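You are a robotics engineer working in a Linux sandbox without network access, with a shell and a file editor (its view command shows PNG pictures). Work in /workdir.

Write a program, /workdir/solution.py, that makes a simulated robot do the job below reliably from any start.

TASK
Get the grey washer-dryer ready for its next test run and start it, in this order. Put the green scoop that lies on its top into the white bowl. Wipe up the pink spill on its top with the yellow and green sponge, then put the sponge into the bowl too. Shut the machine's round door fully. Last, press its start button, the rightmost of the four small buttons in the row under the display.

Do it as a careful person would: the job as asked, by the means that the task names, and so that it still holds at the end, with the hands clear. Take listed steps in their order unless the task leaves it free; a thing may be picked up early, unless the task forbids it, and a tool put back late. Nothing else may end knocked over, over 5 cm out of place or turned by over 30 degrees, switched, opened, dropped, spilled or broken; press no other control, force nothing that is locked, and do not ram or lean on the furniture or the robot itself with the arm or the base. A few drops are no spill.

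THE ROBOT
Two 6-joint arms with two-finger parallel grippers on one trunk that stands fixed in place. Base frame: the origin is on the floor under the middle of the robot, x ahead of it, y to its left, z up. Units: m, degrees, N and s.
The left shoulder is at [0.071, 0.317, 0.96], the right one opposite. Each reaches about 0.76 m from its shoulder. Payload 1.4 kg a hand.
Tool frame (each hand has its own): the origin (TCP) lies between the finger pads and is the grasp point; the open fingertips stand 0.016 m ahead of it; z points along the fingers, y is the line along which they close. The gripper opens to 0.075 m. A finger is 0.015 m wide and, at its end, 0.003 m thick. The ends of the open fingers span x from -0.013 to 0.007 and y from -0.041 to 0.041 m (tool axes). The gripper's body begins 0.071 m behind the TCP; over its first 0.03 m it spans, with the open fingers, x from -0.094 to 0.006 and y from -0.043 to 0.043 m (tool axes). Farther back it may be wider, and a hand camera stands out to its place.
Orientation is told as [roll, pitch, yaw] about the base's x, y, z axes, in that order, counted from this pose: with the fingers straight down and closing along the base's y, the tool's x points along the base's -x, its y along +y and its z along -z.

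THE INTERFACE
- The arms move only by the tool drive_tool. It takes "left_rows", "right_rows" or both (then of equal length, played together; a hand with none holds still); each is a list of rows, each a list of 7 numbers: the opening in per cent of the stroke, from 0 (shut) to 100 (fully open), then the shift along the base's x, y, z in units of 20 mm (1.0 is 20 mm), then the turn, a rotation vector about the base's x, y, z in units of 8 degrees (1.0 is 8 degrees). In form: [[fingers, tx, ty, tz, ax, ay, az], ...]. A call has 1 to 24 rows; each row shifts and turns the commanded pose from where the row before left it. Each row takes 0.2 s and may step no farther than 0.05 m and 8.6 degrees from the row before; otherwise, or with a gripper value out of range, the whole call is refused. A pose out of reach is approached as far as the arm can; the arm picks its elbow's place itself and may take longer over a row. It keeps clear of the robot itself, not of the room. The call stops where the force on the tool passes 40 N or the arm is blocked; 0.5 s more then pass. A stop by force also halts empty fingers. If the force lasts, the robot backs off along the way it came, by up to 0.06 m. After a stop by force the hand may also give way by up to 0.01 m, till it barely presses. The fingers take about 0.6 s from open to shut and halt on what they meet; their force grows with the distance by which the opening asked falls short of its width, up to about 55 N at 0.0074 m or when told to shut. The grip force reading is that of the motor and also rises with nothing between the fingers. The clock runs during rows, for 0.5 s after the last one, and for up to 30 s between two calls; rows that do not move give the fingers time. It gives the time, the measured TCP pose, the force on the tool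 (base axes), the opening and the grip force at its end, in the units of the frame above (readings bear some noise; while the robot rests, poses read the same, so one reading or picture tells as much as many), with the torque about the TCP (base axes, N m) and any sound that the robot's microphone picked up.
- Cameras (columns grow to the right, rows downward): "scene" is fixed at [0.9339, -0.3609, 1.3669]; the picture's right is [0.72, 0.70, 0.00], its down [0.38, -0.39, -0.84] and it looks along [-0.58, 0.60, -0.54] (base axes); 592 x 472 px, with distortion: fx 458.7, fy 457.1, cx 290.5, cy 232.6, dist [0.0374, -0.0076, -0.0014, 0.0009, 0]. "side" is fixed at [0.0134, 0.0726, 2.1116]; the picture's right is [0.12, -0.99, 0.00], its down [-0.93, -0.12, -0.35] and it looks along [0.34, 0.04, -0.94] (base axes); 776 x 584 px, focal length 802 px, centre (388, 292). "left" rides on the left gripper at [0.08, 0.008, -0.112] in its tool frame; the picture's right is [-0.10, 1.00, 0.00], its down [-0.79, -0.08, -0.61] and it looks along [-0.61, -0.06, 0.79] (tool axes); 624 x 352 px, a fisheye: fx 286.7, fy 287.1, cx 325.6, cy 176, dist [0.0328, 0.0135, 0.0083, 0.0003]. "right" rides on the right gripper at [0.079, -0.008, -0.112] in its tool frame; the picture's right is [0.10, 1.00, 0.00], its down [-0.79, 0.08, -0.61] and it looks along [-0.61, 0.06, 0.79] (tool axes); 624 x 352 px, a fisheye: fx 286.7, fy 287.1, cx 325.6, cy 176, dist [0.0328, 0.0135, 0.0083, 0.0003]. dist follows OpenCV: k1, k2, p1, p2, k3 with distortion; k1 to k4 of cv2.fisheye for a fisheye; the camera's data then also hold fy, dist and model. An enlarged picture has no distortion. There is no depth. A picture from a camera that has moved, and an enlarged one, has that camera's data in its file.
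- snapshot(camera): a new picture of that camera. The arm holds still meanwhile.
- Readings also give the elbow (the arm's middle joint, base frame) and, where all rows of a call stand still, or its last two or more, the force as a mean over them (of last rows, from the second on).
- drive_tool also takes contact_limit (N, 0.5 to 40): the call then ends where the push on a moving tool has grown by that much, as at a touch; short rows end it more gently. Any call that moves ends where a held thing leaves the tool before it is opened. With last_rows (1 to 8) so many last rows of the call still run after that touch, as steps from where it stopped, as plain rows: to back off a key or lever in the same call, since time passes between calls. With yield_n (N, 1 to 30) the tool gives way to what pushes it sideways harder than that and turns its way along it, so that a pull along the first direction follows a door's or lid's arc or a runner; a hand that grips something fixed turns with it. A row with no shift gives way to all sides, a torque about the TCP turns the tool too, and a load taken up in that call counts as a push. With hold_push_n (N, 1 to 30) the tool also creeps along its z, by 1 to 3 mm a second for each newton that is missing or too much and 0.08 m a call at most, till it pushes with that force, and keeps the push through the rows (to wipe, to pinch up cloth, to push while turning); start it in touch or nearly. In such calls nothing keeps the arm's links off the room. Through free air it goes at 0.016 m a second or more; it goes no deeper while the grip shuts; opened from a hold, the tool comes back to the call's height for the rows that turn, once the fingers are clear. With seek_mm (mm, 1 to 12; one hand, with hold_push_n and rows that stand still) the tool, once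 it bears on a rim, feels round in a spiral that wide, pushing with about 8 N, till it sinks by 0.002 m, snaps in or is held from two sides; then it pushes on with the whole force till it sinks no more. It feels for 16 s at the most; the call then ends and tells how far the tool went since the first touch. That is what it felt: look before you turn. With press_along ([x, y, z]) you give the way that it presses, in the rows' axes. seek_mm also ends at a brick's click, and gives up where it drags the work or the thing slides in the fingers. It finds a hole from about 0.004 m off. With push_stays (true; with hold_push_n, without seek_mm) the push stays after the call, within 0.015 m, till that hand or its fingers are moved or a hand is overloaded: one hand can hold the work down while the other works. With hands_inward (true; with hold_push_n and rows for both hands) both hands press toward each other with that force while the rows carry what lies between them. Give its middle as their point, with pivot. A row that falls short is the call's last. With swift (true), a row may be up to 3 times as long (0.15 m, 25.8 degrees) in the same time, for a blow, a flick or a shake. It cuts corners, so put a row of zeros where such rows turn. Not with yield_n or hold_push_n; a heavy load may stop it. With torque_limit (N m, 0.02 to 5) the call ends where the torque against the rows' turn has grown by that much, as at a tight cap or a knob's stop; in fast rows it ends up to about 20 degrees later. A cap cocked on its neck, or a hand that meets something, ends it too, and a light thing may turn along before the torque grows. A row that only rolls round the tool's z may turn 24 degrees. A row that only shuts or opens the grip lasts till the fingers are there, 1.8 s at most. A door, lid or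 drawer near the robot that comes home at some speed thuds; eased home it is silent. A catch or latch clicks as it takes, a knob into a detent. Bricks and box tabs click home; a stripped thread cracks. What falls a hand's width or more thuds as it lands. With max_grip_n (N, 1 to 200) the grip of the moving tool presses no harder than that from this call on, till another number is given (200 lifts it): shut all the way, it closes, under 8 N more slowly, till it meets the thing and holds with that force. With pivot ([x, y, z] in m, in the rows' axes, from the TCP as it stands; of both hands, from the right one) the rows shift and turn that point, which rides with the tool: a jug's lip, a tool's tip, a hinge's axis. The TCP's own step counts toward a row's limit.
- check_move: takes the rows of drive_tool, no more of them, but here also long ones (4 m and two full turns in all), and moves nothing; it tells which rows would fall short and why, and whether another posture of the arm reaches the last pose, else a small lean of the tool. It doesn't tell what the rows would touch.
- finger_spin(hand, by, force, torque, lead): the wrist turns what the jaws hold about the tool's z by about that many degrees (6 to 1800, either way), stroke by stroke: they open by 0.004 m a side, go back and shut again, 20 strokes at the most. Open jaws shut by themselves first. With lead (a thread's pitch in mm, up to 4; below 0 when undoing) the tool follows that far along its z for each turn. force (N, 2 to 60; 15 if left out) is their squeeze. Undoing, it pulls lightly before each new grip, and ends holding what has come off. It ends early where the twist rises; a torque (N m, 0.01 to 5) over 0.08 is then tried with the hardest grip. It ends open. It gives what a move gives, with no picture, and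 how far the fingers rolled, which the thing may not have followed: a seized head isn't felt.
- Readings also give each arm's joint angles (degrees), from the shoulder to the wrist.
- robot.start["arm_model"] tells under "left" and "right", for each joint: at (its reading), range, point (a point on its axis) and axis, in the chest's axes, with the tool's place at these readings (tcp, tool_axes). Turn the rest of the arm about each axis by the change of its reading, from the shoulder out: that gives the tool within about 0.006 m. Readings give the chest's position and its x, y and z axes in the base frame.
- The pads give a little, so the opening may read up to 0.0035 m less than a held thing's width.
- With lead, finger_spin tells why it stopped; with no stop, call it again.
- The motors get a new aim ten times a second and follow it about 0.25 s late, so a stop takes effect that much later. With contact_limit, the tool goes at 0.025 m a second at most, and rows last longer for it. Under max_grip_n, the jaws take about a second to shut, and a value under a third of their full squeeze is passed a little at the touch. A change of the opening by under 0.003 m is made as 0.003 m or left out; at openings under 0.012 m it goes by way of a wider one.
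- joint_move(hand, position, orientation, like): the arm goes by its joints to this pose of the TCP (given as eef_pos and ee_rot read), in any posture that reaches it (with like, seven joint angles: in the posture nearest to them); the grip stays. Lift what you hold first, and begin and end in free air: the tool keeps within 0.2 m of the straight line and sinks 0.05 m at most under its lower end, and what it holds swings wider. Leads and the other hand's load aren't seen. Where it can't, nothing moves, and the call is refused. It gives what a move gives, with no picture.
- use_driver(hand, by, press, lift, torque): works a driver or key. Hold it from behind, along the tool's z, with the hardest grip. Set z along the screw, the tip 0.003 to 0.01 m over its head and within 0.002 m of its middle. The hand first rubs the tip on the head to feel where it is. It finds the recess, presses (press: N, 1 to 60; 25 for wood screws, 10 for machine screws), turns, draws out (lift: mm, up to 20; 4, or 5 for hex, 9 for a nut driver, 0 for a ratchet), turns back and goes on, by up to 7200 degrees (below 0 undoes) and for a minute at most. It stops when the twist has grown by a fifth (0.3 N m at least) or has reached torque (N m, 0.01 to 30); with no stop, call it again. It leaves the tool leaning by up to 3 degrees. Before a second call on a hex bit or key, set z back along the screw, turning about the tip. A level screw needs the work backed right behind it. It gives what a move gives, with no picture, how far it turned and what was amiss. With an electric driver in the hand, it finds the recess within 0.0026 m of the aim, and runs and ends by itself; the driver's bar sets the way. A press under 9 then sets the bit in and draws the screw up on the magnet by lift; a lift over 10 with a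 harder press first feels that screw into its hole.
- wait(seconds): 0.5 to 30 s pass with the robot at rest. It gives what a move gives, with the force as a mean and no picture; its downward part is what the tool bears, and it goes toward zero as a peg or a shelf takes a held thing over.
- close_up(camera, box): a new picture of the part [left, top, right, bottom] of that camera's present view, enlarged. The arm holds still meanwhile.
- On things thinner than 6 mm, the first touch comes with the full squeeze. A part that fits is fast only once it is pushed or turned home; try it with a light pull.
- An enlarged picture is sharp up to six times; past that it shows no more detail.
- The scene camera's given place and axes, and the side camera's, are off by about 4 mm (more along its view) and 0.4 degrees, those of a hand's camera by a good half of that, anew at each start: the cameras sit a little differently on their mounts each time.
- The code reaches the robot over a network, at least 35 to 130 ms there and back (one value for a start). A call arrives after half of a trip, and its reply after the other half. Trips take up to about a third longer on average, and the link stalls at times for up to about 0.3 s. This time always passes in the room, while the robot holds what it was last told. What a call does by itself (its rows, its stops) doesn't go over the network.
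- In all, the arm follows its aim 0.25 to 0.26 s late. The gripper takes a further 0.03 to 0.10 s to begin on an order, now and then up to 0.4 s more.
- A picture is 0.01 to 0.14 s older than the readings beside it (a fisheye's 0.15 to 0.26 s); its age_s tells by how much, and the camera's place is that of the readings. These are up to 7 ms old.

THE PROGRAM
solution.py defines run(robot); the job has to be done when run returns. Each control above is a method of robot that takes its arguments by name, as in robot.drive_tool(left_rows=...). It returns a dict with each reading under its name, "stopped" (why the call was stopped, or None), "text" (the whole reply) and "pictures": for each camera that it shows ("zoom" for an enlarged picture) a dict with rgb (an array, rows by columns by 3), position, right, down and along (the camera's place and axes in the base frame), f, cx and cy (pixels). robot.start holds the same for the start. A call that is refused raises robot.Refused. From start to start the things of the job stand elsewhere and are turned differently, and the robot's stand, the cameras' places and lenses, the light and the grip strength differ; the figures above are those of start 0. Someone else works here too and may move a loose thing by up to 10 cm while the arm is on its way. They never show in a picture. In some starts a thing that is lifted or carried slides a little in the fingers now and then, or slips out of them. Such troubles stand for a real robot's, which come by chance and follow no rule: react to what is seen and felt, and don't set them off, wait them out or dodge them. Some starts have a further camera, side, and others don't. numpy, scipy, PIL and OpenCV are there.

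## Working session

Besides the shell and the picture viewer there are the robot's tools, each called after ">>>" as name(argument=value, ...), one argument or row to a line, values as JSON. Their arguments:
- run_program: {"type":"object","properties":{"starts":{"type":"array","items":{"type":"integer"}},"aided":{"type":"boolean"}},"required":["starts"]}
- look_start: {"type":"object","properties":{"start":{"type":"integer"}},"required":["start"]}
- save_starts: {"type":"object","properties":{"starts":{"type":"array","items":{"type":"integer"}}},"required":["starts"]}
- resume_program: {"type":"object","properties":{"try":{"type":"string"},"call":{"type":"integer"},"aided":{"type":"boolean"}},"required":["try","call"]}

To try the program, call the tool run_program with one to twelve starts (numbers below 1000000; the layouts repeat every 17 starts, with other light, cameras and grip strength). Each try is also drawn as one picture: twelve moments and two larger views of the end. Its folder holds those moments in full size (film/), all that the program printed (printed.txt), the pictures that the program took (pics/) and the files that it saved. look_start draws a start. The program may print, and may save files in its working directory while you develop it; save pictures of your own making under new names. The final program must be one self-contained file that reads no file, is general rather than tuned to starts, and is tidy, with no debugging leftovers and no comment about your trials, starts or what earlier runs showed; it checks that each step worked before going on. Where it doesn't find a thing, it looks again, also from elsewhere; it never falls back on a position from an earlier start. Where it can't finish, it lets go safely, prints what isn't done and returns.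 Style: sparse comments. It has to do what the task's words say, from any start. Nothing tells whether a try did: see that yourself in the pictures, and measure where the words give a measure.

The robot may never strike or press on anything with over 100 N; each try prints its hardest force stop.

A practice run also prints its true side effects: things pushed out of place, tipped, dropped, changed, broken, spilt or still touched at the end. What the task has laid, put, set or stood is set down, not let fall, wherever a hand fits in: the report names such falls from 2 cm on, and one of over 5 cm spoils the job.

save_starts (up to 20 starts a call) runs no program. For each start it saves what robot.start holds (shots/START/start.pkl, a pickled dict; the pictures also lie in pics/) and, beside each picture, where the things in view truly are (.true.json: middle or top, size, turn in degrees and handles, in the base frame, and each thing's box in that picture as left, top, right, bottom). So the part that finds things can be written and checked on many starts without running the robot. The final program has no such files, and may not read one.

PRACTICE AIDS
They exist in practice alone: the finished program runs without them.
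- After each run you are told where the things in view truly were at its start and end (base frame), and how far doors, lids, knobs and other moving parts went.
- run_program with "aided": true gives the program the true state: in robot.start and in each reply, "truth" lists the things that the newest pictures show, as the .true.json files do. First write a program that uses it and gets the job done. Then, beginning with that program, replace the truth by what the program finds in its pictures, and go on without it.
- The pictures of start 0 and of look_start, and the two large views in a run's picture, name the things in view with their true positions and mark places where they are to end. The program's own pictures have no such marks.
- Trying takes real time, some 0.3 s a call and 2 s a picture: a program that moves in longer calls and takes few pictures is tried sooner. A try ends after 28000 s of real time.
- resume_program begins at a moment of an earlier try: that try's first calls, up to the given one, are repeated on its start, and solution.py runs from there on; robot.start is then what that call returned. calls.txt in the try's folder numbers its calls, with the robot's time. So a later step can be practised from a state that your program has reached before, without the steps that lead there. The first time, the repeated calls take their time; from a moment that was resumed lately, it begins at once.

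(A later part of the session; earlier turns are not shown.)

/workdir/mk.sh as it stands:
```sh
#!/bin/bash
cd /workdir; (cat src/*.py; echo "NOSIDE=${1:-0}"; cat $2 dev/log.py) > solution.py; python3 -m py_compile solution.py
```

```bash
cd /workdir && cat src/60_plan.py src/70_top.py
```

```text
def short_of(value, wanted):
    return np.maximum(wanted - value, 0)


def refine(cost, T, metres, degrees, rounds=6):
    """A cheaper pose near T by random search; returns it with its cost."""
    random, scale = np.random.default_rng(1), np.r_[np.broadcast_to(metres, 3), [np.radians(degrees)] * 3]
    for _ in range(rounds):
        twists = random.normal(size=(120, 6)) * scale * np.linspace(0, 1.3, 120)[:, None]
        options = pose(T[:3, 3] + twists[:, :3], Rotation.from_rotvec(twists[:, 3:]).as_matrix() @ T[:3, :3])
        costs = cost(options)
        T, scale = options[costs.argmin()], scale * 0.8
        if costs.min() < 1e-6:
            break
    return T, costs.min()


def apart(options, T, metres, degrees):
    turn = ((options[..., :3, :3] - T[:3, :3]) ** 2).sum((-1, -2)) / 2
    return ((options[..., :3, 3] - T[:3, 3]) ** 2).sum(-1) / metres ** 2 + turn / np.radians(degrees) ** 2


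class Planner:
    """Poses and ways for one arm over the machine's top, clear of the bowl and the loose things."""

    LEAN = 32  # leaning more, the hand's camera meets the rim when the fingers are in the bowl

    def __init__(self, arm, machine, bowl, things, width=None):
        self.arm, self.machine, self.bowl = arm, machine, bowl
        self.things = [thing for thing in things if thing.T is not None and thing is not arm.held]
        self.hand = hand_balls(arm.width if width is None else width)
        self.load = apply(arm.in_hand, arm.held.points) if arm.held else np.zeros((0, 3))
        self.balls = np.vstack([self.hand, np.pad(self.load, ((0, 0), (0, 1)))])
        # The soft arm sags, and a load may slide down in the fingers.
        self.cruise = TOP_Z + Bowl.HEIGHT + (0.055 if arm.held else 0.03)

    def room(self, options, balls=None, top=True):
        balls = self.balls if balls is None else balls
        points = apply(options, balls[:, :3])
        gaps = [solid.distance(points) for solid in [self.bowl, *self.things]] + [points[..., 2] - TOP_Z] * top
        return (np.min(gaps, 0) - balls[:, 3]).min(-1)

    def lowest(self, options):
        return (apply(options, self.balls[:, :3])[..., 2] - self.balls[:, 3]).min(-1)

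    def ascent(self, T, height=None):
        """Poses that raise the hand from T by height, or else until all of it is over the bowl's rim."""
        way, room = [T], min(self.room(T), 0.012)
        while len(way) <= height / 0.012 if height else self.lowest(way[-1]) < self.cruise:
            if len(way) > 25:
                raise Failed("the hand has no way up")
            wish, room = shifted(way[-1], 0.012 * UP), min(room + 0.002, 0.016)
            room = min(room, max(self.room(wish), 0.003)) if height else room

            def cost(options):
                return (apart(options, wish, 0.005, 5) + (short_of(options[:, 2, 3], wish[2, 3]) / 0.002) ** 2
                        + self.arm.strain(options) + (short_of(self.room(options), room) / 0.002) ** 2)

            way.append(refine(cost, wish, 0.004, 3, 5)[0])
        return way

    def crossing(self, start, goal, depth=3):
        """Poses that lead from start to goal, bent upward where the straight way would be too low."""
        way = self.arm.straight(start, goal)
        floor = min(self.cruise, self.lowest(start), self.lowest(goal))
        if depth == 0 or self.lowest(way).min() > floor - 0.004:
            return [goal]
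        middle = way[len(way) // 2]

        def cost(options):
            low = short_of(self.lowest(options), floor + 0.01)
            return apart(options, middle, 0.03, 15) + self.arm.strain(options) + (low / 0.002) ** 2

        via = refine(cost, middle, 0.02, 6)[0]
        return self.crossing(start, via, depth - 1) + self.crossing(via, goal, depth - 1)

    def route(self, goal):
        way = self.arm.straight(self.arm.T, goal)
        low = self.lowest(way)
        room = min(self.room(shifted(way, -sag * UP), top=False).min() for sag in (0, 0.02))
        if len(way) < 14 and room > 0.012 and low.min() > max(low[[0, -1]].min() - 0.008, TOP_Z + 0.008):
            return [goal]
        up, down = self.ascent(self.arm.T), self.ascent(goal)
        return up[1:] + self.crossing(up[-1], down[-1]) + down[-2::-1]

    def viewpoint(self, view, points, distance, avoid=()):
        """A high pose from which the hand's camera has a free view of the points, unlike the poses to avoid."""
        free = ndimage.distance_transform_edt(np.pad(~self.arm.own_pixels(view)[1:-1, 25:-25], ((1, 1), (25, 25))))
        middle, random, count = points.mean(0), np.random.default_rng(2), 2500
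        now = self.arm.chain.joints(self.arm.reading)

        def cost(options):
            cameras = options @ self.arm.mount
            pixels, eye = view.project(points, cameras), cameras[:, :3, 3]
            span = np.linalg.norm(eye - middle, axis=1)
            sight = middle + np.linspace(0.15, 1, 30)[:, None] * (eye - middle)[:, None]
            joints, hand = self.arm.chain.joints(options), options[:, :3, 3]
            astray = short_of(self.machine.inset(hand), 0.12) + short_of(self.bowl.off_axis(hand), 0.14)
            return (((short_of(view.at(pixels, free), 30) / 8) ** 2).mean(1) + ((span - distance) / 0.08) ** 2
                    + (((pixels.mean(1) - view.centre) / 200) ** 2).sum(1) + (2.5 - 2.5 * (eye - middle)[:, 2] / span) ** 2
                    + (short_of(self.bowl.distance(sight).min(1), 0.025) / 0.008) ** 2
                    + (short_of(self.lowest(options), self.cruise + 0.004) / 0.002) ** 2 + self.arm.strain(options)
                    + (((joints - now) / 90) ** 2).sum(1) + (joints[:, 4] / 40) ** 2 + bool(self.arm.held) * (astray / 0.02) ** 2
                    + sum(6 * np.exp(-apart(options, T, 0.08, 40)) for T in avoid))

        heading = np.degrees(np.arctan2(*(middle - self.arm.chain.base)[1::-1]))
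        axes = tool_axes(heading + random.uniform(-100, 100, count), random.uniform(-20, 50, count), random.normal(0, 12, count))
        options = pose(middle + random.uniform([-0.25, -0.2, 0.1], [0.15, 0.2, 0.26], (count, 3)), axes)
        options = options[np.argsort(self.arm.strain(options), kind="stable")[:600]]
        return refine(cost, options[cost(options).argmin()], 0.03, 10, 8)[0]

    def grasp(self, thing):
        """The best reachable grasp of the thing, and the grip that it uses."""
        found = []
        for grip in thing.grips:
            axis, point = thing.T[:3, :3] @ grip.axis, apply(thing.T, grip.point)
            if abs(axis[2]) > 0.5:
                continue
            square = np.degrees(np.arctan2(-axis[0], axis[1]))
            flip, off, leans, roll = (a.ravel() for a in np.meshgrid(
                [0, 180], grip.leeway * np.linspace(-2, 2, 13), np.arange(-9, 55, 3), np.arange(-20, 21, 5)))
            options = pose(point, tool_axes(square + flip + off, leans, roll)) @ pose([0.004, 0, -0.002])
            tips = apply(options, self.hand[self.hand[:, 2] > 0.01, :3])[..., 2].min(1)
            raised = short_of(tips, TOP_Z + 0.009)
            options[:, 2, 3] += raised
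            cost = (grip.cost + (off / grip.leeway) ** 2 + ((leans - self.LEAN) / 20) ** 2 + (roll / 10) ** 2
                    + (short_of(grip.play, raised) / 0.006) ** 2 + self.arm.strain(options)
                    + (self.arm.chain.joints(options)[:, 5] / 150) ** 2)
            few = np.argsort(cost)[:250]
            room = self.room(options[few], self.hand[self.hand[:, 3] > 0])
            cost = cost[few] + (short_of(room, 0.018) / 0.004) ** 2 + (short_of(self.room(options[few]), 0.004) / 0.002) ** 2
            found.append((cost.min(), options[few[cost.argmin()]], grip))
        cost, T, grip = min(found, key=lambda entry: entry[0], default=(np.inf, None, None))
        if cost > 60:
            raise Failed(f"there is no way to grasp the {thing.name}")
        return T, grip

    def placing(self, floor):
        """The pose that presses the held thing lightly into the bowl, whose contents come up to floor."""
        bowl, arm = self.bowl, self.arm

        def gap(options):
            load = apply(options, self.load)
            return np.minimum(bowl.drop(load), load[..., 2] - floor).min(1) + 0.007

        def rested(options):
            return shifted(options, -gap(options)[:, None] * UP)

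        def cost(options):
            load, lack = apply(options, self.load), gap(options)
            return ((load[..., 2].mean(1) - floor) / 0.003 + (bowl.off_axis(load).max(1) / 0.03) ** 2 + self.arm.strain(options)
                    + (short_of(lack, 0) / 0.001) ** 2 + (short_of(self.room(options, self.hand), 0.012) / 0.003) ** 2
                    + (arm.chain.joints(options)[:, 5] / 100) ** 2)

        grid = lattice(np.arange(-180, 180, 15), np.arange(-10, 55, 6), np.arange(-20, 21, 10))
        options = pose(bowl.foot, tool_axes(*grid.T)) @ pose(-(self.load.min(0) + self.load.max(0)) / 2)
        options = rested(options)
        options = options[np.argsort(self.arm.strain(options), kind="stable")[:500]]
        T, price = min((refine(cost, options[i], 0.008, 5, 10) for i in np.argsort(cost(options))[:3]), key=lambda fit: fit[1])
        if price > 80:
            raise Failed("the hand cannot reach into the bowl")
        return T

    def strokes(self, resting, dirt):
        """Straight lanes, as tool poses, that slide the held sponge, lying as at resting, over the dirt."""
        to_tool, middle = inv(self.arm.in_hand), (dirt.min(0) + dirt.max(0)) / 2
        now, plans = self.arm.chain.joints(self.arm.reading), []
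        for turn in range(0, 360, 15):
            axes = euler("z", turn) @ resting[:3, :3]
            body = self.arm.held.points @ axes.T
            for forward in axes.T[abs(axes[2]) < 0.5]:
                forward = unit(forward * [1, 1, 0])
                sideways = np.cross(UP, forward)
                depth, breadth = (body @ forward).max(), 0.6 * (body @ sideways).max()
                ahead, aside = (dirt - middle) @ forward, (dirt - middle) @ sideways
                count = int(np.ptp(aside) / (2 * breadth)) + 1
                run = np.arange(ahead.min() - depth - 0.006, ahead.max() + depth + 0.012, 0.008)
                lanes, rubbed, strain = [], np.zeros(len(dirt)), 0
                for lane in aside.min() + (np.arange(count) + 0.5) * np.ptp(aside) / count:
                    places = middle + lane * sideways + run[:, None] * forward - body[:, 2].min() * UP
                    options = pose(places, axes) @ to_tool
                    good = ((self.room(options, top=False) > 0.013) & (self.machine.inset(places) > 0.02)
                            & (self.arm.slack(options) > 8) & (self.arm.slack(shifted(options, 0.04 * UP)) > 6))
                    labels, runs = ndimage.label(good)
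                    good = labels == 1 + np.bincount(labels, minlength=2)[1:].argmax()
                    if runs and good.sum() > 2:
                        lanes.append(options[good])
                        rubbed += (abs(aside - lane) < breadth + 0.006) * (abs(ahead - run[good, None]) < depth - 0.006).sum(0)
                        strain = max(strain, (((self.arm.chain.joints(options[good]) - now) / 250) ** 2).sum(1).max())
                if lanes:
                    plans.append((20 * (short_of(rubbed, 5) / 5).mean() + 0.3 * count + strain, lanes))
        if not plans:
            raise Failed("the sponge cannot reach the spill")
        return min(plans, key=lambda plan: plan[0])[1]


class Scene:
    """The machine, the things on it and the fixed cameras that watch them."""

    def __init__(self, robot):
        self.robot = robot
        self.arms = {side: Arm(robot, side) for side in ("left", "right")}
        names = [name for name in ("scene", "side") if name in robot.start["pictures"]]
        self.fixed = {name: View(robot.start["pictures"][name]) for name in names}
        self.machine = find_machine(list(self.fixed.values()))
        if self.machine is None:
            self.fixed = {name: View(robot.snapshot(camera=name)["pictures"][name]) for name in names}
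            self.machine = find_machine(list(self.fixed.values()))
        if self.machine is None:
            raise Failed("the washer-dryer is not to be seen")
        for view in self.fixed.values():
            view.T = nudged(view.T, self.machine.align(view, view.T, spread_of(0.006, 0.5), 15)[0])

    def enlarged(self, points):
        """Fresh pictures of the points from the fixed cameras, with the arms masked."""
        views = []
        for name, whole in self.fixed.items():
            pixels = whole.project(points)
            low, high = np.clip([pixels.min(0) - 5, pixels.max(0) + 5], 0, whole.size)
            if (high - low).min() < 20:
                continue
            view = View(self.robot.close_up(camera=name, box=[int(x) for x in (*low, *high)])["pictures"]["zoom"])
            view.T = whole.T
            view.hidden = hull_mask(view, [part for arm in self.arms.values() for part in arm.body_parts()], 2)
            views.append(view)
        return views

    def top_views(self):
        return self.enlarged(apply(self.machine.T, TOP_SIZE * lattice([-0.5, 0.5], [0, 1], [0, 0.17])))


class TopWork:
    """The left arm's part: the scoop, the spill and the sponge."""

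    def __init__(self, scene):
        self.scene, self.arm, self.machine = scene, scene.arms["left"], scene.machine
        self.scoop, self.sponge, self.bowl = make_scoop(), make_sponge(), None
        self.view = self.arm.locate(View(scene.robot.start["pictures"]["left"]), self.machine.align)
        self.views, self.stowed = [], []
        self.outline_in_hand = None
        self.cells = self.machine.grid(0.002)
        self.spill, self.dirt, self.press = None, None, 0.003
        self.observe()

    def planner(self, width=None):
        loose = [thing for thing in (self.scoop, self.sponge) if thing not in self.stowed]
        return Planner(self.arm, self.machine, self.bowl, loose, width)

    def glance(self):
        self.view = self.arm.look(self.machine.align)

    def observe(self):
        """New pictures from all cameras, and the bowl's place in them."""
        for _ in range(3):
            self.glance()
            self.views = self.scene.top_views() + [self.view]
            above = [view for view in self.views if view.T[2, 3] > TOP_Z + Bowl.HEIGHT + 0.08]
            self.bowl = find_bowl(above, self.machine) or self.bowl
            if self.bowl:
                print('DBG bowl', self.bowl.foot.round(4), 'off', self.arm.offset(self.arm.reading).round(4))
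                return
        raise Failed("the bowl is not to be seen")

    def beside_bowl(self, view):
        view = copy.copy(view)
        view.hidden = view.hidden | self.bowl.outline(view) & (np.linalg.norm(chroma(view.rgb), axis=-1) < 0.3)
        return view

    def look_at(self, points, tried):
        """Look at the points, or with none at the whole top, from a place unlike those tried."""
        plan = self.planner()
        target = (points, 0.22) if len(points) else (self.machine.grid(0.1).reshape(-1, 3), 0.35)
        tried.append(plan.viewpoint(self.view, *target, tried))
        self.arm.move(plan.route(tried[-1]))
        self.observe()

    def spot(self, thing):
        """Find the thing with the hand's camera, guided by the fixed ones."""
        tried = []
        for attempt in range(4):
            match, T = max((thing.find(self.beside_bowl(view), self.machine) for view in self.views), key=lambda fit: fit[0])
            thing.T = T if match > 0.2 else None
            self.look_at([] if thing.T is None else apply(T, thing.points[::5]), tried)
            match, T = thing.find(self.beside_bowl(self.view), self.machine)
            print('DBG spot', thing.name, round(match, 2), T is not None and T[:3].round(3).tolist())
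            if match > 0.8 - 0.07 * attempt:
                thing.T = T
                return
        raise Failed(f"the {thing.name} is not to be found")

    def reach_for(self, thing):
        """Bring the open fingers round the thing, watching it on the way; returns the grip."""
        arm, plan = self.arm, self.planner()
        goal, grip = plan.grasp(thing)
        way = inv(thing.T) @ np.array(plan.ascent(goal, 0.05))
        arm.move(plan.route(thing.T @ way[-1]))
        for level in (3, 1, 0):
            self.glance()
            view = self.beside_bowl(self.view)
            match, T = thing.fit(view, thing.outline(view, self.machine, thing.T), [thing.T], Thing.LYING)
            print('DBG track', thing.name, round(match, 2), twist_between(thing.T, T).round(4))
            if match < 0.65 or apart(T, thing.T, 0.012, 12) > 1:
                raise Failed(f"the {thing.name} is not where it was")
            thing.T = T
            arm.move([T @ way[level]], pace=0.008, rest=1)
            arm.settle(T @ way[level])
        print('DBG at', twist_between(T @ way[0], arm.T).round(4), arm.force)
        if apart(arm.T, thing.T @ way[0], 0.008, 10) > 1:
            raise Failed(f"the fingers did not get round the {thing.name}")
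        return grip

    def pick(self, thing):
        arm = self.arm
        if arm.width < STROKE - 0.002:
            arm.grip(STROKE)
        self.spot(thing)
        grip = self.reach_for(thing)
        arm.grip(0, max_grip_n=thing.squeeze)
        axis, point, jaws = thing.T[:3, :3] @ grip.axis, apply(thing.T, grip.point), arm.T[:3, 1]
        turn = wrap(np.degrees(np.arctan2(jaws[1], jaws[0]) - np.arctan2(axis[1], axis[0])), 180)
        centred = point + jaws * ((arm.T[:3, 3] - point) @ jaws)
        arm.in_hand = inv(arm.T) @ pose(centred, euler("z", turn)) @ pose(-point) @ thing.T
        self.glance()
        arm.held, self.outline_in_hand = thing, thing.outline(self.view, self.machine, arm.T @ arm.in_hand)
        arm.move(self.planner().ascent(arm.T, 0.04)[1:], pace=0.012)
        self.check_hold()

    def feel_hold(self):
        """Update whether and how the held thing sits in the fingers."""
        arm, thing = self.arm, self.arm.held
        arm.held = None
        self.glance()
        T = arm.T @ arm.in_hand
        outline = thing.outline(self.view, self.machine, T)
        print('DBG hold', arm.width, round(overlap(outline, self.outline_in_hand), 2))
        if overlap(outline, self.outline_in_hand) < 0.8:
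            swung = arm.T @ pose(axes=euler("y", np.arange(-50, 51, 25))) @ arm.in_hand
            match, T = thing.fit(self.view, outline, swung, Thing.HELD)
            print('DBG refit', round(match, 2), twist_between(arm.T @ arm.in_hand, T).round(4))
            if match > 0.7 and thing.distance(arm.T[:3, 3], T) < 0.012:
                arm.in_hand, self.outline_in_hand = inv(arm.T) @ T, outline
            elif arm.width < 0.004:
                thing.T = None
                return
        arm.held = thing

    def check_hold(self):
        name = self.arm.held.name
        self.feel_hold()
        if not self.arm.held:
            raise Failed(f"the {name} slipped out of the fingers")

    def recover(self):
        """After a setback: see what the hand still holds, raise it and look round."""
        if self.arm.held:
            self.arm.grip(0)
            self.feel_hold()
        self.arm.move(self.planner().ascent(self.arm.T)[1:], pace=0.015)
        self.observe()

    def in_bowl(self, thing):
        """Whether the last pictures show the thing through the bowl's opening, and hardly any of it outside."""
        inside = outside = 0
        for view in self.views:
            mask = thing.pixels(self.beside_bowl(view), self.machine)
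            opening = self.bowl.outline(view, rim_only=True) & (view.T[2, 3] > TOP_Z + Bowl.HEIGHT + 0.02)
            whole = ndimage.binary_propagation(mask & opening, mask=mask)
            scale = (np.linalg.norm(self.bowl.foot - view.T[:3, 3]) / view.focal[0]) ** 2
            inside = max(inside, scale * (whole & opening).sum())
            outside = max(outside, scale * (whole & ~opening).sum())
        print('DBG in bowl', thing.name, round(inside * 1e4, 1), round(outside * 1e4, 1))
        return inside > 3e-4 and outside < 0.3 * inside

    def look_into_bowl(self, thing):
        if not self.in_bowl(thing):
            self.look_at(self.bowl.foot + ring(0.04, 0.03, 8), [])
        return self.in_bowl(thing)

    def set_down(self):
        """Lower the held thing into the bowl, which is looked for once more from above, and let go."""
        arm, thing = self.arm, self.arm.held
        opening = min(arm.width + thing.release, STROKE)
        floor = TOP_Z + 0.028 * len(self.stowed)
        arm.move(self.planner().ascent(arm.T)[1:], pace=0.015)
        self.check_hold()
        self.observe()
        for _ in range(3):
            plan = self.planner(opening)
            arm.move(plan.route(plan.ascent(plan.placing(floor))[-1]))
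            self.check_hold()
            self.observe()
            if self.bowl.off_axis(plan.bowl.foot) < 0.012:
                break
        plan = self.planner(opening)
        way = plan.ascent(plan.placing(floor))
        arm.move(plan.route(way[-1]) + way[:0:-1], pace=0.012)
        arm.slide(way[0])
        print('DBG placed', twist_between(way[0], arm.T).round(4), arm.force, (arm.T @ arm.in_hand)[:3, 3].round(4))
        if apart(arm.T, way[0], 0.015, 15) > 1:
            raise Failed(f"the {thing.name} did not go down into the bowl")
        arm.grip(opening)
        arm.held = thing.T = None
        arm.move(way[1:], pace=0.012)
        self.observe()

    def put_away(self, thing):
        if not self.arm.held and not self.in_bowl(thing):
            self.pick(thing)
        if self.arm.held:
            self.set_down()
        if not self.look_into_bowl(thing):
            raise Failed(f"the {thing.name} is not in the bowl")
        self.stowed.append(thing)

    def survey(self, suspect):
        """Look until the suspect cells and the edge of all that is pink have been seen; returns the pink cells."""
        seen, pink, tried = np.zeros_like(suspect), np.zeros_like(suspect), []
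        for _ in range(4):
            points = self.cells[suspect]
            self.look_at(points[::len(points) // 50 + 1], tried)
            for view in self.views:
                shown, stained = find_spill(self.beside_bowl(view), self.machine)
                seen, pink = seen | shown, pink | stained
                print('DBG spill', (suspect & ~shown).sum(), stained.sum())
            wanted = suspect | ndimage.binary_dilation(pink, iterations=2)
            suspect = wanted & ~seen
            if wanted.any() and suspect.sum() < 8:
                break
        return pink | suspect

    def wipe(self):
        arm = self.arm
        if self.spill is None:
            guess = np.any([find_spill(self.beside_bowl(view), self.machine)[1] for view in self.views], 0)
            self.dirt = self.survey(guess)
            if not self.dirt.any():
                raise Failed("the spill is not to be found")
            self.spill = self.dirt
        if not arm.held:
            self.pick(self.sponge)
        self.press = min(self.press + 0.003, 0.012)
        plan = self.planner()
        for lane in plan.strokes(self.sponge.T, self.cells[self.dirt]):
            above, pressed = shifted(lane[0], 0.02 * UP), shifted(lane, -self.press * UP)
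            arm.move(plan.route(above))
            arm.move(pressed[:1], pace=0.006)
            print('DBG down', twist_between(lane[0], arm.T).round(4), arm.force)
            arm.move([*pressed, *pressed[::-1]], pace=0.02)
            print('DBG end', twist_between(lane[0], arm.T).round(4), arm.force, arm.width)
            arm.move([above])
        self.check_hold()
        self.dirt = self.survey(self.spill)
        if self.dirt.any():
            raise Failed("some of the spill is left")

    def withdraw(self):
        """Lay whatever the hand still holds back where it lay, and get out of the way."""
        arm, thing = self.arm, self.arm.held
        if thing:
            arm.move(self.planner().route(thing.T @ inv(arm.in_hand)), pace=0.012)
            arm.grip(STROKE)
            arm.held = None
        plan = self.planner()
        arm.move(plan.route(plan.ascent(arm.home)[-1]))
```

```bash
cd /workdir && cat src/80_front.py src/90_run.py dev/log.py dev/sm.sh dev/disp.py dev/show.py dev/ed.py
```

```text
class Door:
    """The round door; its own frame is at its middle, with x away from the hinge and y into the machine."""

    HINGE, RADIUS, RING, FACE = (-0.202, -0.0125, -0.3), 0.2, 0.169, -0.022

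    def __init__(self, machine):
        self.machine = machine

    def frame(self, angle):
        return self.machine.T @ pose(self.HINGE, euler("z", -angle)) @ pose([self.RADIUS, 0, 0])

    def distance(self, points, angle):
        local = apply(inv(self.frame(angle)), points)
        round_part = np.stack([np.hypot(local[..., 0], local[..., 2]), local[..., 1]], -1)
        return np.minimum(box_distance(round_part, [-1, self.FACE], [self.RADIUS, 0.07]),
                          box_distance(local, [0.18, -0.03, -0.075], [0.235, 0, 0.075]))

    def evidence(self, views, angles):
        """For each angle, how much of the dark ring's outline the pictures show there."""
        spokes = ring(1.0, 0.0, 60)[:, [0, 2, 1]]
        frames, total = self.frame(angles), 0
        middle = apply(frames, self.RING * spokes + [0, -0.007, 0])
        radial, axial = spokes @ frames[:, :3, :3].swapaxes(1, 2), frames[:, None, :3, 1]
        for view in views:
            sight = apply(inv(self.machine.T), middle + np.linspace(0, 0.6, 40)[:, None, None, None] * (view.T[:3, 3] - middle))
            clear = box_distance(sight, [-0.31, 0, -1], [0.31, TOP_SIZE, 0.01]).min(0) > 0
            across = unit(np.cross(np.cross(radial, axial), middle - view.T[:3, 3]))
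            half = np.hypot(0.028 * (across * radial).sum(-1), 0.016 * (across * axial).sum(-1))[..., None]
            for sign in (1, -1):
                inner, outer = (view.project(middle + sign * across * (half + d)) for d in (-0.007, 0.007))
                step = np.maximum(np.log((view.at(outer)[..., 0] + 8) / (view.at(inner)[..., 0] + 8)) - 0.1, 0)
                total = total + (step / (step + 0.2) * clear * view.shows(inner) * view.shows(outer)).sum(1)
        return total


class Panel:
    """The row of four buttons under the lit display."""

    PITCH, MIDDLE = 0.034, (-0.003, -0.0025, -0.068)

    def __init__(self, machine):
        self.machine = machine
        self.buttons = apply(machine.T, self.MIDDLE + lattice(self.PITCH * np.arange(-1.5, 2), [0], [0]))
        self.seen = None

    def flat(self, view, xs, zs):
        points = self.machine.point(xs, self.MIDDLE[1], zs[:, None])
        pixels = view.project(points)
        return view.at(pixels), view.shows(pixels)

    def find_row(self, view):
        """The four buttons' pixels from left to right, or None."""
        step = 0.0005
        xs, zs = np.arange(-0.16, 0.16, step), np.arange(-0.15, 0.01, step)
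        colour, shown = self.flat(view, xs, zs)
        grey = cv2.GaussianBlur(np.log(colour.mean(-1) + 8), (0, 0), 1.0)
        yellow = chroma(colour)[..., 1]
        digits = shown & (yellow > 0.35) & (grey - ndimage.minimum_filter(grey, 15) > 0.8)
        raised = grey - ndimage.grey_opening(ndimage.grey_closing(grey, 5), (1, 75))
        for level in (0.25, 0.18, 0.33):
            mask = ndimage.binary_opening(shown & (raised > level) & (yellow < 0.25), np.ones((7, 21)))
            labels, keys = ndimage.label(mask)[0], []
            for label, (rows, columns) in enumerate(ndimage.find_objects(labels), 1):
                if 0.016 < step * (columns.stop - columns.start) < 0.033 and step * (rows.stop - rows.start) < 0.017:
                    keys.append([xs[0], zs[0]] + step * np.argwhere(labels == label).mean(0)[::-1])
            for row in map(np.array, itertools.combinations(sorted(keys, key=lambda key: key[0])[:14], 4)):
                gaps = np.diff(row, axis=0)
                above = (abs(xs - row[:, 0].mean()) < 0.045) & (abs(zs - row[:, 1].mean() - 0.023) < 0.012)[:, None]
                if (abs(gaps - gaps.mean(0)).max() < 0.003 and np.linalg.norm(gaps.mean(0) - [self.PITCH, 0]) < 0.008
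                        and (digits & above).sum() > 100):
                    return view.project(self.machine.point(row[:, 0], self.MIDDLE[1], row[:, 1]))
        return None

    def lamp_lit(self, view):
        """Whether the lamp at the start button's right shines."""
        near = np.arange(-0.0035, 0.0036, 0.0005)
        green = self.flat(view, self.MIDDLE[0] + 1.5 * self.PITCH + 0.0175 + near, self.MIDDLE[2] + 2 * near)[0][..., 1]
        print('DBG lamp', round(green.max() / np.median(green), 1))
        return green.max() > 1.9 * np.median(green)

    def counting(self, views):
        """Whether the display's figures change between pictures taken from one place."""
        xs, zs = self.MIDDLE[0] + np.arange(-0.042, 0.042, 0.0005), self.MIDDLE[2] + np.arange(0.012, 0.036, 0.0005)
        glow = np.array([cv2.GaussianBlur(self.flat(view, xs, zs)[0][..., 1], (0, 0), 1.5) for view in views])
        glow /= np.percentile(glow, 97, axis=(1, 2), keepdims=True)
        print('DBG counting', np.ptp(glow, axis=0).max().round(2), (np.ptp(glow, axis=0) > 0.3).sum())
        return (np.ptp(glow, axis=0) > 0.3).sum() > 12

    def align(self, view, pivot, spread, reach):
        self.seen = self.find_row(view)
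        if self.seen is None:
            return np.zeros(6), np.zeros((6, 6)), 0
        root, mount = np.linalg.cholesky(spread), inv(pivot) @ view.T

        def residuals(x):
            return np.r_[(view.project(self.buttons, nudged(pivot, root @ x) @ mount) - self.seen).ravel() / 0.4, x]

        result = least_squares(residuals, np.zeros(6))
        slope = result.jac[:8] @ inv(root)
        return root @ result.x, slope.T @ slope, 100


class FrontWork:
    """The right arm's part: the door and the start button."""

    def __init__(self, scene):
        self.scene, self.arm, self.machine = scene, scene.arms["right"], scene.machine
        self.door, self.panel = Door(self.machine), Panel(self.machine)
        self.inward = self.machine.T[:3, 1]
        self.heading = np.degrees(np.arctan2(self.inward[1], self.inward[0]))
        self.angle, self.margin = 0, 0
        self.hand, self.firmness = hand_balls(0), 6

    def room(self, options, angle, fingertips=False):
        """Clearance of the arm and the hand from the machine and the robot's stand."""
        balls = self.hand[(self.hand[:, 2] < -0.025) | fingertips]
        joints = self.arm.chain.skeleton(self.arm.chain.joints(options))
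        links = np.concatenate([np.linspace(joints[:, i], joints[:, i + 1], n, axis=1) for i, n in ((1, 9), (2, 3))], 1)
        points = np.concatenate([apply(options, balls[:, :3]), links], 1)
        gaps = [self.door.distance(points, angle),
                box_distance(apply(inv(self.machine.T), points), [-0.3, -0.01, -1], [1.2, TOP_SIZE, 0]),
                box_distance(points, [-0.1, -0.44, 0.79], [0.16, 0.44, 0.87]),
                np.linalg.norm(points[..., :2], axis=-1) - 0.09]
        return (np.min(gaps, 0) - np.r_[balls[:, 3], [0.04] * 12]).min(1)

    def trouble(self, options, angle):
        return self.arm.strain(options) + (short_of(self.room(options, angle), 0.02) / 0.003) ** 2

    def route(self, start, goal, depth=3):
        """Poses that lead to goal, with the more room the farther they lie from its ends."""
        way = self.arm.straight(start, goal)
        room, steps = self.room(way, self.angle, True), np.arange(len(way))
        wanted = np.minimum(np.minimum(room[0] + 0.002 * steps, room[-1] + 0.002 * steps[::-1]), 0.04)
        if depth == 0 or (room - wanted).min() > -0.006:
            return [goal]
        tight = way[(room - wanted).argmin()]

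        def cost(options):
            lack = short_of(self.room(options, self.angle, True), 0.045)
            return apart(options, tight, 0.03, 15) + self.arm.strain(options) + (lack / 0.004) ** 2

        via = refine(cost, tight, 0.025, 8)[0]
        return self.route(start, via, depth - 1) + self.route(via, goal, depth - 1)

    def travel(self, goal):
        self.arm.move(self.route(self.arm.T, goal))

    def pointing(self, point, lean):
        return pose(point, tool_axes(self.heading, lean)) @ pose(-FINGERTIP)

    def door_angle(self):
        angles = np.arange(0.0, 100)
        reach = apply(self.door.frame(angles[::20]), lattice([-0.22, 0.25], [0], [-0.22, 0.22])).reshape(-1, 3)
        evidence = self.door.evidence(self.scene.enlarged(reach), angles)
        print('DBG door', angles[evidence.argmax()], evidence.max().round(1), evidence[:8].round(1))
        return angles[evidence.argmax()]

    def swing(self, angles):
        """Poses that keep the fingertips on the door's ring, near its free edge, through the angles."""
        spot = euler("y", -42) @ [Door.RING - 0.005, Door.FACE, 0]
        T, way = self.pointing(apply(self.door.frame(0), spot), 75), []
        for angle in angles[::-1]:
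            point, last = apply(self.door.frame(angle), spot), T

            def touching(options):
                return pose(point, options[..., :3, :3]) @ pose(-FINGERTIP)

            def cost(options):
                return apart(options, last, 1, 8) + self.trouble(touching(options), angle)

            T = touching(refine(cost, last, 0, 6)[0])
            way.append(T)
        return way[::-1]

    def push_home(self):
        """Creep inward until the door resists, or a little beyond the latch's click."""
        arm, reach = self.arm, 0.06
        idle = np.clip(-arm.force @ self.inward, 0, 8)
        while reach > 0 and -arm.force @ self.inward < idle + (6 if arm.clicks else 18):
            arm.drive([shifted(arm.aim, 0.004 * self.inward)])
            print('DBG push', apply(inv(self.machine.T) @ arm.T, FINGERTIP).round(4), (arm.force @ self.machine.T[:3, :3]).round(1))
            reach = min(reach - 0.004, 0.018) if arm.clicks else reach - 0.004

    def recover(self):
        wish = shifted(self.arm.T, -0.04 * self.inward)

        def cost(options):
            return apart(options, wish, 0.005, 8) + self.trouble(options, 0)

        self.arm.move([refine(cost, wish, 0.004, 4)[0]], pace=0.01)

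    def shut_door(self):
        arm = self.arm
        arm.grip(0, max_grip_n=15)
        self.margin += 11
        self.angle = self.door_angle()
        way = self.swing(np.arange(min(self.angle + self.margin, 50), 2.5, -3))
        self.travel(way[0])
        arm.move(way, pace=0.01)
        self.push_home()
        self.recover()
        if not arm.clicks and self.door_angle() > 1:
            raise Failed("the door did not latch")
        self.angle = 0

    def at_button(self, T, right, gap, up):
        """Poses turned like T, with the fingertips that far from the start button."""
        point = self.panel.buttons[3] + self.machine.T[:3, :3] @ [right, -gap, up]
        return pose(point, T[..., :3, :3]) @ pose(-FINGERTIP)

    def look_at_panel(self, T, right, gap, heights):
        for height in heights:
            place = self.at_button(T, right, gap, height)
            self.travel(place)
            self.arm.settle(place, 0.003)
            view = self.arm.look(self.panel.align)
            print('DBG panel', self.panel.seen is not None, apply(inv(self.machine.T) @ self.arm.T, FINGERTIP).round(4), self.arm.offset(self.arm.reading).round(4))
            if self.panel.seen is not None:
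                return view
        raise Failed("the row of buttons is not to be seen")

    def running(self, T):
        """A running machine counts down with its lamp lit; a paused one blinks, and its display stands still."""
        place, views = self.look_at_panel(T, 0.012, 0.035, (0.018, 0.026)).T, []
        for _ in range(3):
            self.scene.robot.wait(seconds=1.2)
            views.append(View(self.scene.robot.snapshot(camera="right")["pictures"]["right"]))
            views[-1].T = place
        return self.panel.counting(views) and all(map(self.panel.lamp_lit, views))

    def press_start(self):
        arm, square = self.arm, self.pointing(self.panel.buttons[3], 82)

        def cost(options):
            near, far = self.at_button(options, 0, 0, 0), self.at_button(options, 0, 0.05, 0.025)
            return apart(options, square, 1, 10) + self.trouble(near, 0) + self.trouble(far, 0)

        T = refine(cost, square, 0, 6)[0]
        self.look_at_panel(T, 0.012, 0.05, (0.025, 0.04, 0.01, 0.055))
        if self.running(T):
            return
        self.look_at_panel(T, 0, 0.03, (0.016, 0.024))
        self.look_at_panel(T, 0, 0.018, (0.014, 0.02))
        arm.move([self.at_button(T, 0, 0.01, -0.002)], pace=0.005)
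        arm.settle(self.at_button(T, 0, 0.01, -0.002), 0.0015)
        self.firmness += 4
        print('DBG tap from', apply(inv(self.machine.T) @ arm.T, FINGERTIP).round(4), (arm.force @ self.machine.T[:3, :3]).round(1))
        arm.tap(self.inward, 0.036, self.firmness)
        print('DBG tap to', apply(inv(self.machine.T) @ arm.T, FINGERTIP).round(4))
        if not self.running(T):
            raise Failed("the machine did not start")

    def withdraw(self):
        self.recover()
        self.travel(self.arm.home)


def persist(work, step, times, setbacks):
    for left in reversed(range(times)):
        try:
            if left < times - 1:
                work.recover()
            return step()
        except setbacks as setback:
            print('DBG setback', setback)
            if not left:
                raise


def run(robot):
    setbacks = (Failed, robot.Refused)
    to_do = ["scoop into the bowl", "wipe up the spill", "sponge into the bowl", "shut the door", "press start"]
    work = None
    try:
        scene = Scene(robot)
        top, front = TopWork(scene), FrontWork(scene)
        steps = [(top, lambda: top.put_away(top.scoop), 7), (top, top.wipe, 9), (top, lambda: top.put_away(top.sponge), 6),
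                 (front, front.shut_door, 3), (front, front.press_start, 3)]
        for worker, step, times in steps:
            if work not in (None, worker):
                persist(work, work.withdraw, 3, setbacks)
            work = worker
            persist(work, step, times, setbacks)
            to_do.pop(0)
    except setbacks as reason:
        print(f"Not done: {', '.join(to_do)} ({reason}).")
    try:
        if work:
            persist(work, work.withdraw, 3, setbacks)
    except setbacks as reason:
        print(f"The hand is not clear ({reason}).")

import pickle as _pk, sys as _sys, io as _io, builtins as _b
class Logged:
    def __init__(s, r):
        s.r = r; s.start = r.start; s.Refused = r.Refused; s.log = [('start', {}, r.start)]
        if NOSIDE: s.start = dict(r.start, pictures={k: v for k, v in r.start['pictures'].items() if k != 'side'})
    def __getattr__(s, n):
        f = getattr(s.r, n)
        def g(**k):
            o = f(**k); s.log.append((n, k, o))
            x = {a: o[a] for a in o if o[a] and not a.startswith(('left_', 'right_', 'chest', 'time', 'text', 'pictures', 'taken', 'truth', 'stops so', 'stopped in')) and 'allow' not in a and 'times' not in a}
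            if x: print('DBG !!', x)
            return o
        return g
_run = run
def run(robot):
    global print
    L = Logged(robot); f = open('dbg.txt', 'w'); np.set_printoptions(suppress=True, linewidth=200)
    def print(*a):
        _b.print(len(L.log) - 1, *a, file=f, flush=True)
        if not str(a[0]).startswith('DBG') or a[0] == 'DBG setback': _b.print(str(' '.join(map(str, a)))[:150])
    try: _run(L)
    finally: _pk.dump(L.log, open('log.pkl', 'wb'))
#!/bin/bash
# summary: run number, pattern
for d in /workdir/runs/$(printf %03d $1)_start${3:-*}; do echo "== $(basename $d)"; grep -E "$2" $d/dbg.txt | cut -c1-${W:-170} | sed 's/DBG //; s/  */ /g' | tr '\n' '|'; echo; done
from lib import *
ims=[]
for n in sys.argv[1:]:
  for d in sorted(glob.glob(f'/workdir/runs/{int(n):03d}_*')):
    L=rl(os.path.basename(d)); p=[r for n,k,r in L if k.get('camera')=='right']
    im=p[-1]['pictures']['right']['rgb'][90:200,270:500].copy() if p else np.zeros((110,230,3),np.uint8)
    im=np.ascontiguousarray(im[::-1,::-1]); cv2.putText(im,os.path.basename(d),(3,12),0,.45,(255,0,0),1); ims.append(im)
mont(ims,6)
from lib import *
L=runlog(sys.argv[1]); cam=sys.argv[2]; a,b=int(sys.argv[3]),int(sys.argv[4]); W=int(sys.argv[5]) if len(sys.argv)>5 else 400; ims=[]
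for i,(n,k,r) in enumerate(L):
    if a<=i<=b and k.get('camera') in cam.split(','):
        im=list(r['pictures'].values())[0]['rgb']; s=W/max(im.shape); im=cv2.resize(im,None,fx=s,fy=s,interpolation=cv2.INTER_AREA); cv2.putText(im,str(i),(3,16),0,.55,(255,0,0),2); ims.append(im)
mont(ims,min(len(ims),max(1,1650//W)))
def sub(f,a,b):
    f='/workdir/'+f; s=open(f).read(); assert s.count(a)==1,(f,a,s.count(a)); open(f,'w').write(s.replace(a,b))
def span(f,a,z,b):
    f='/workdir/'+f; s=open(f).read(); i=s.index(a); j=s.index(z,i) if z else len(s); open(f,'w').write(s[:i]+b+s[j:])
```

```bash
cd /workdir && ./mk.sh 0
```

```text
(no output)
```

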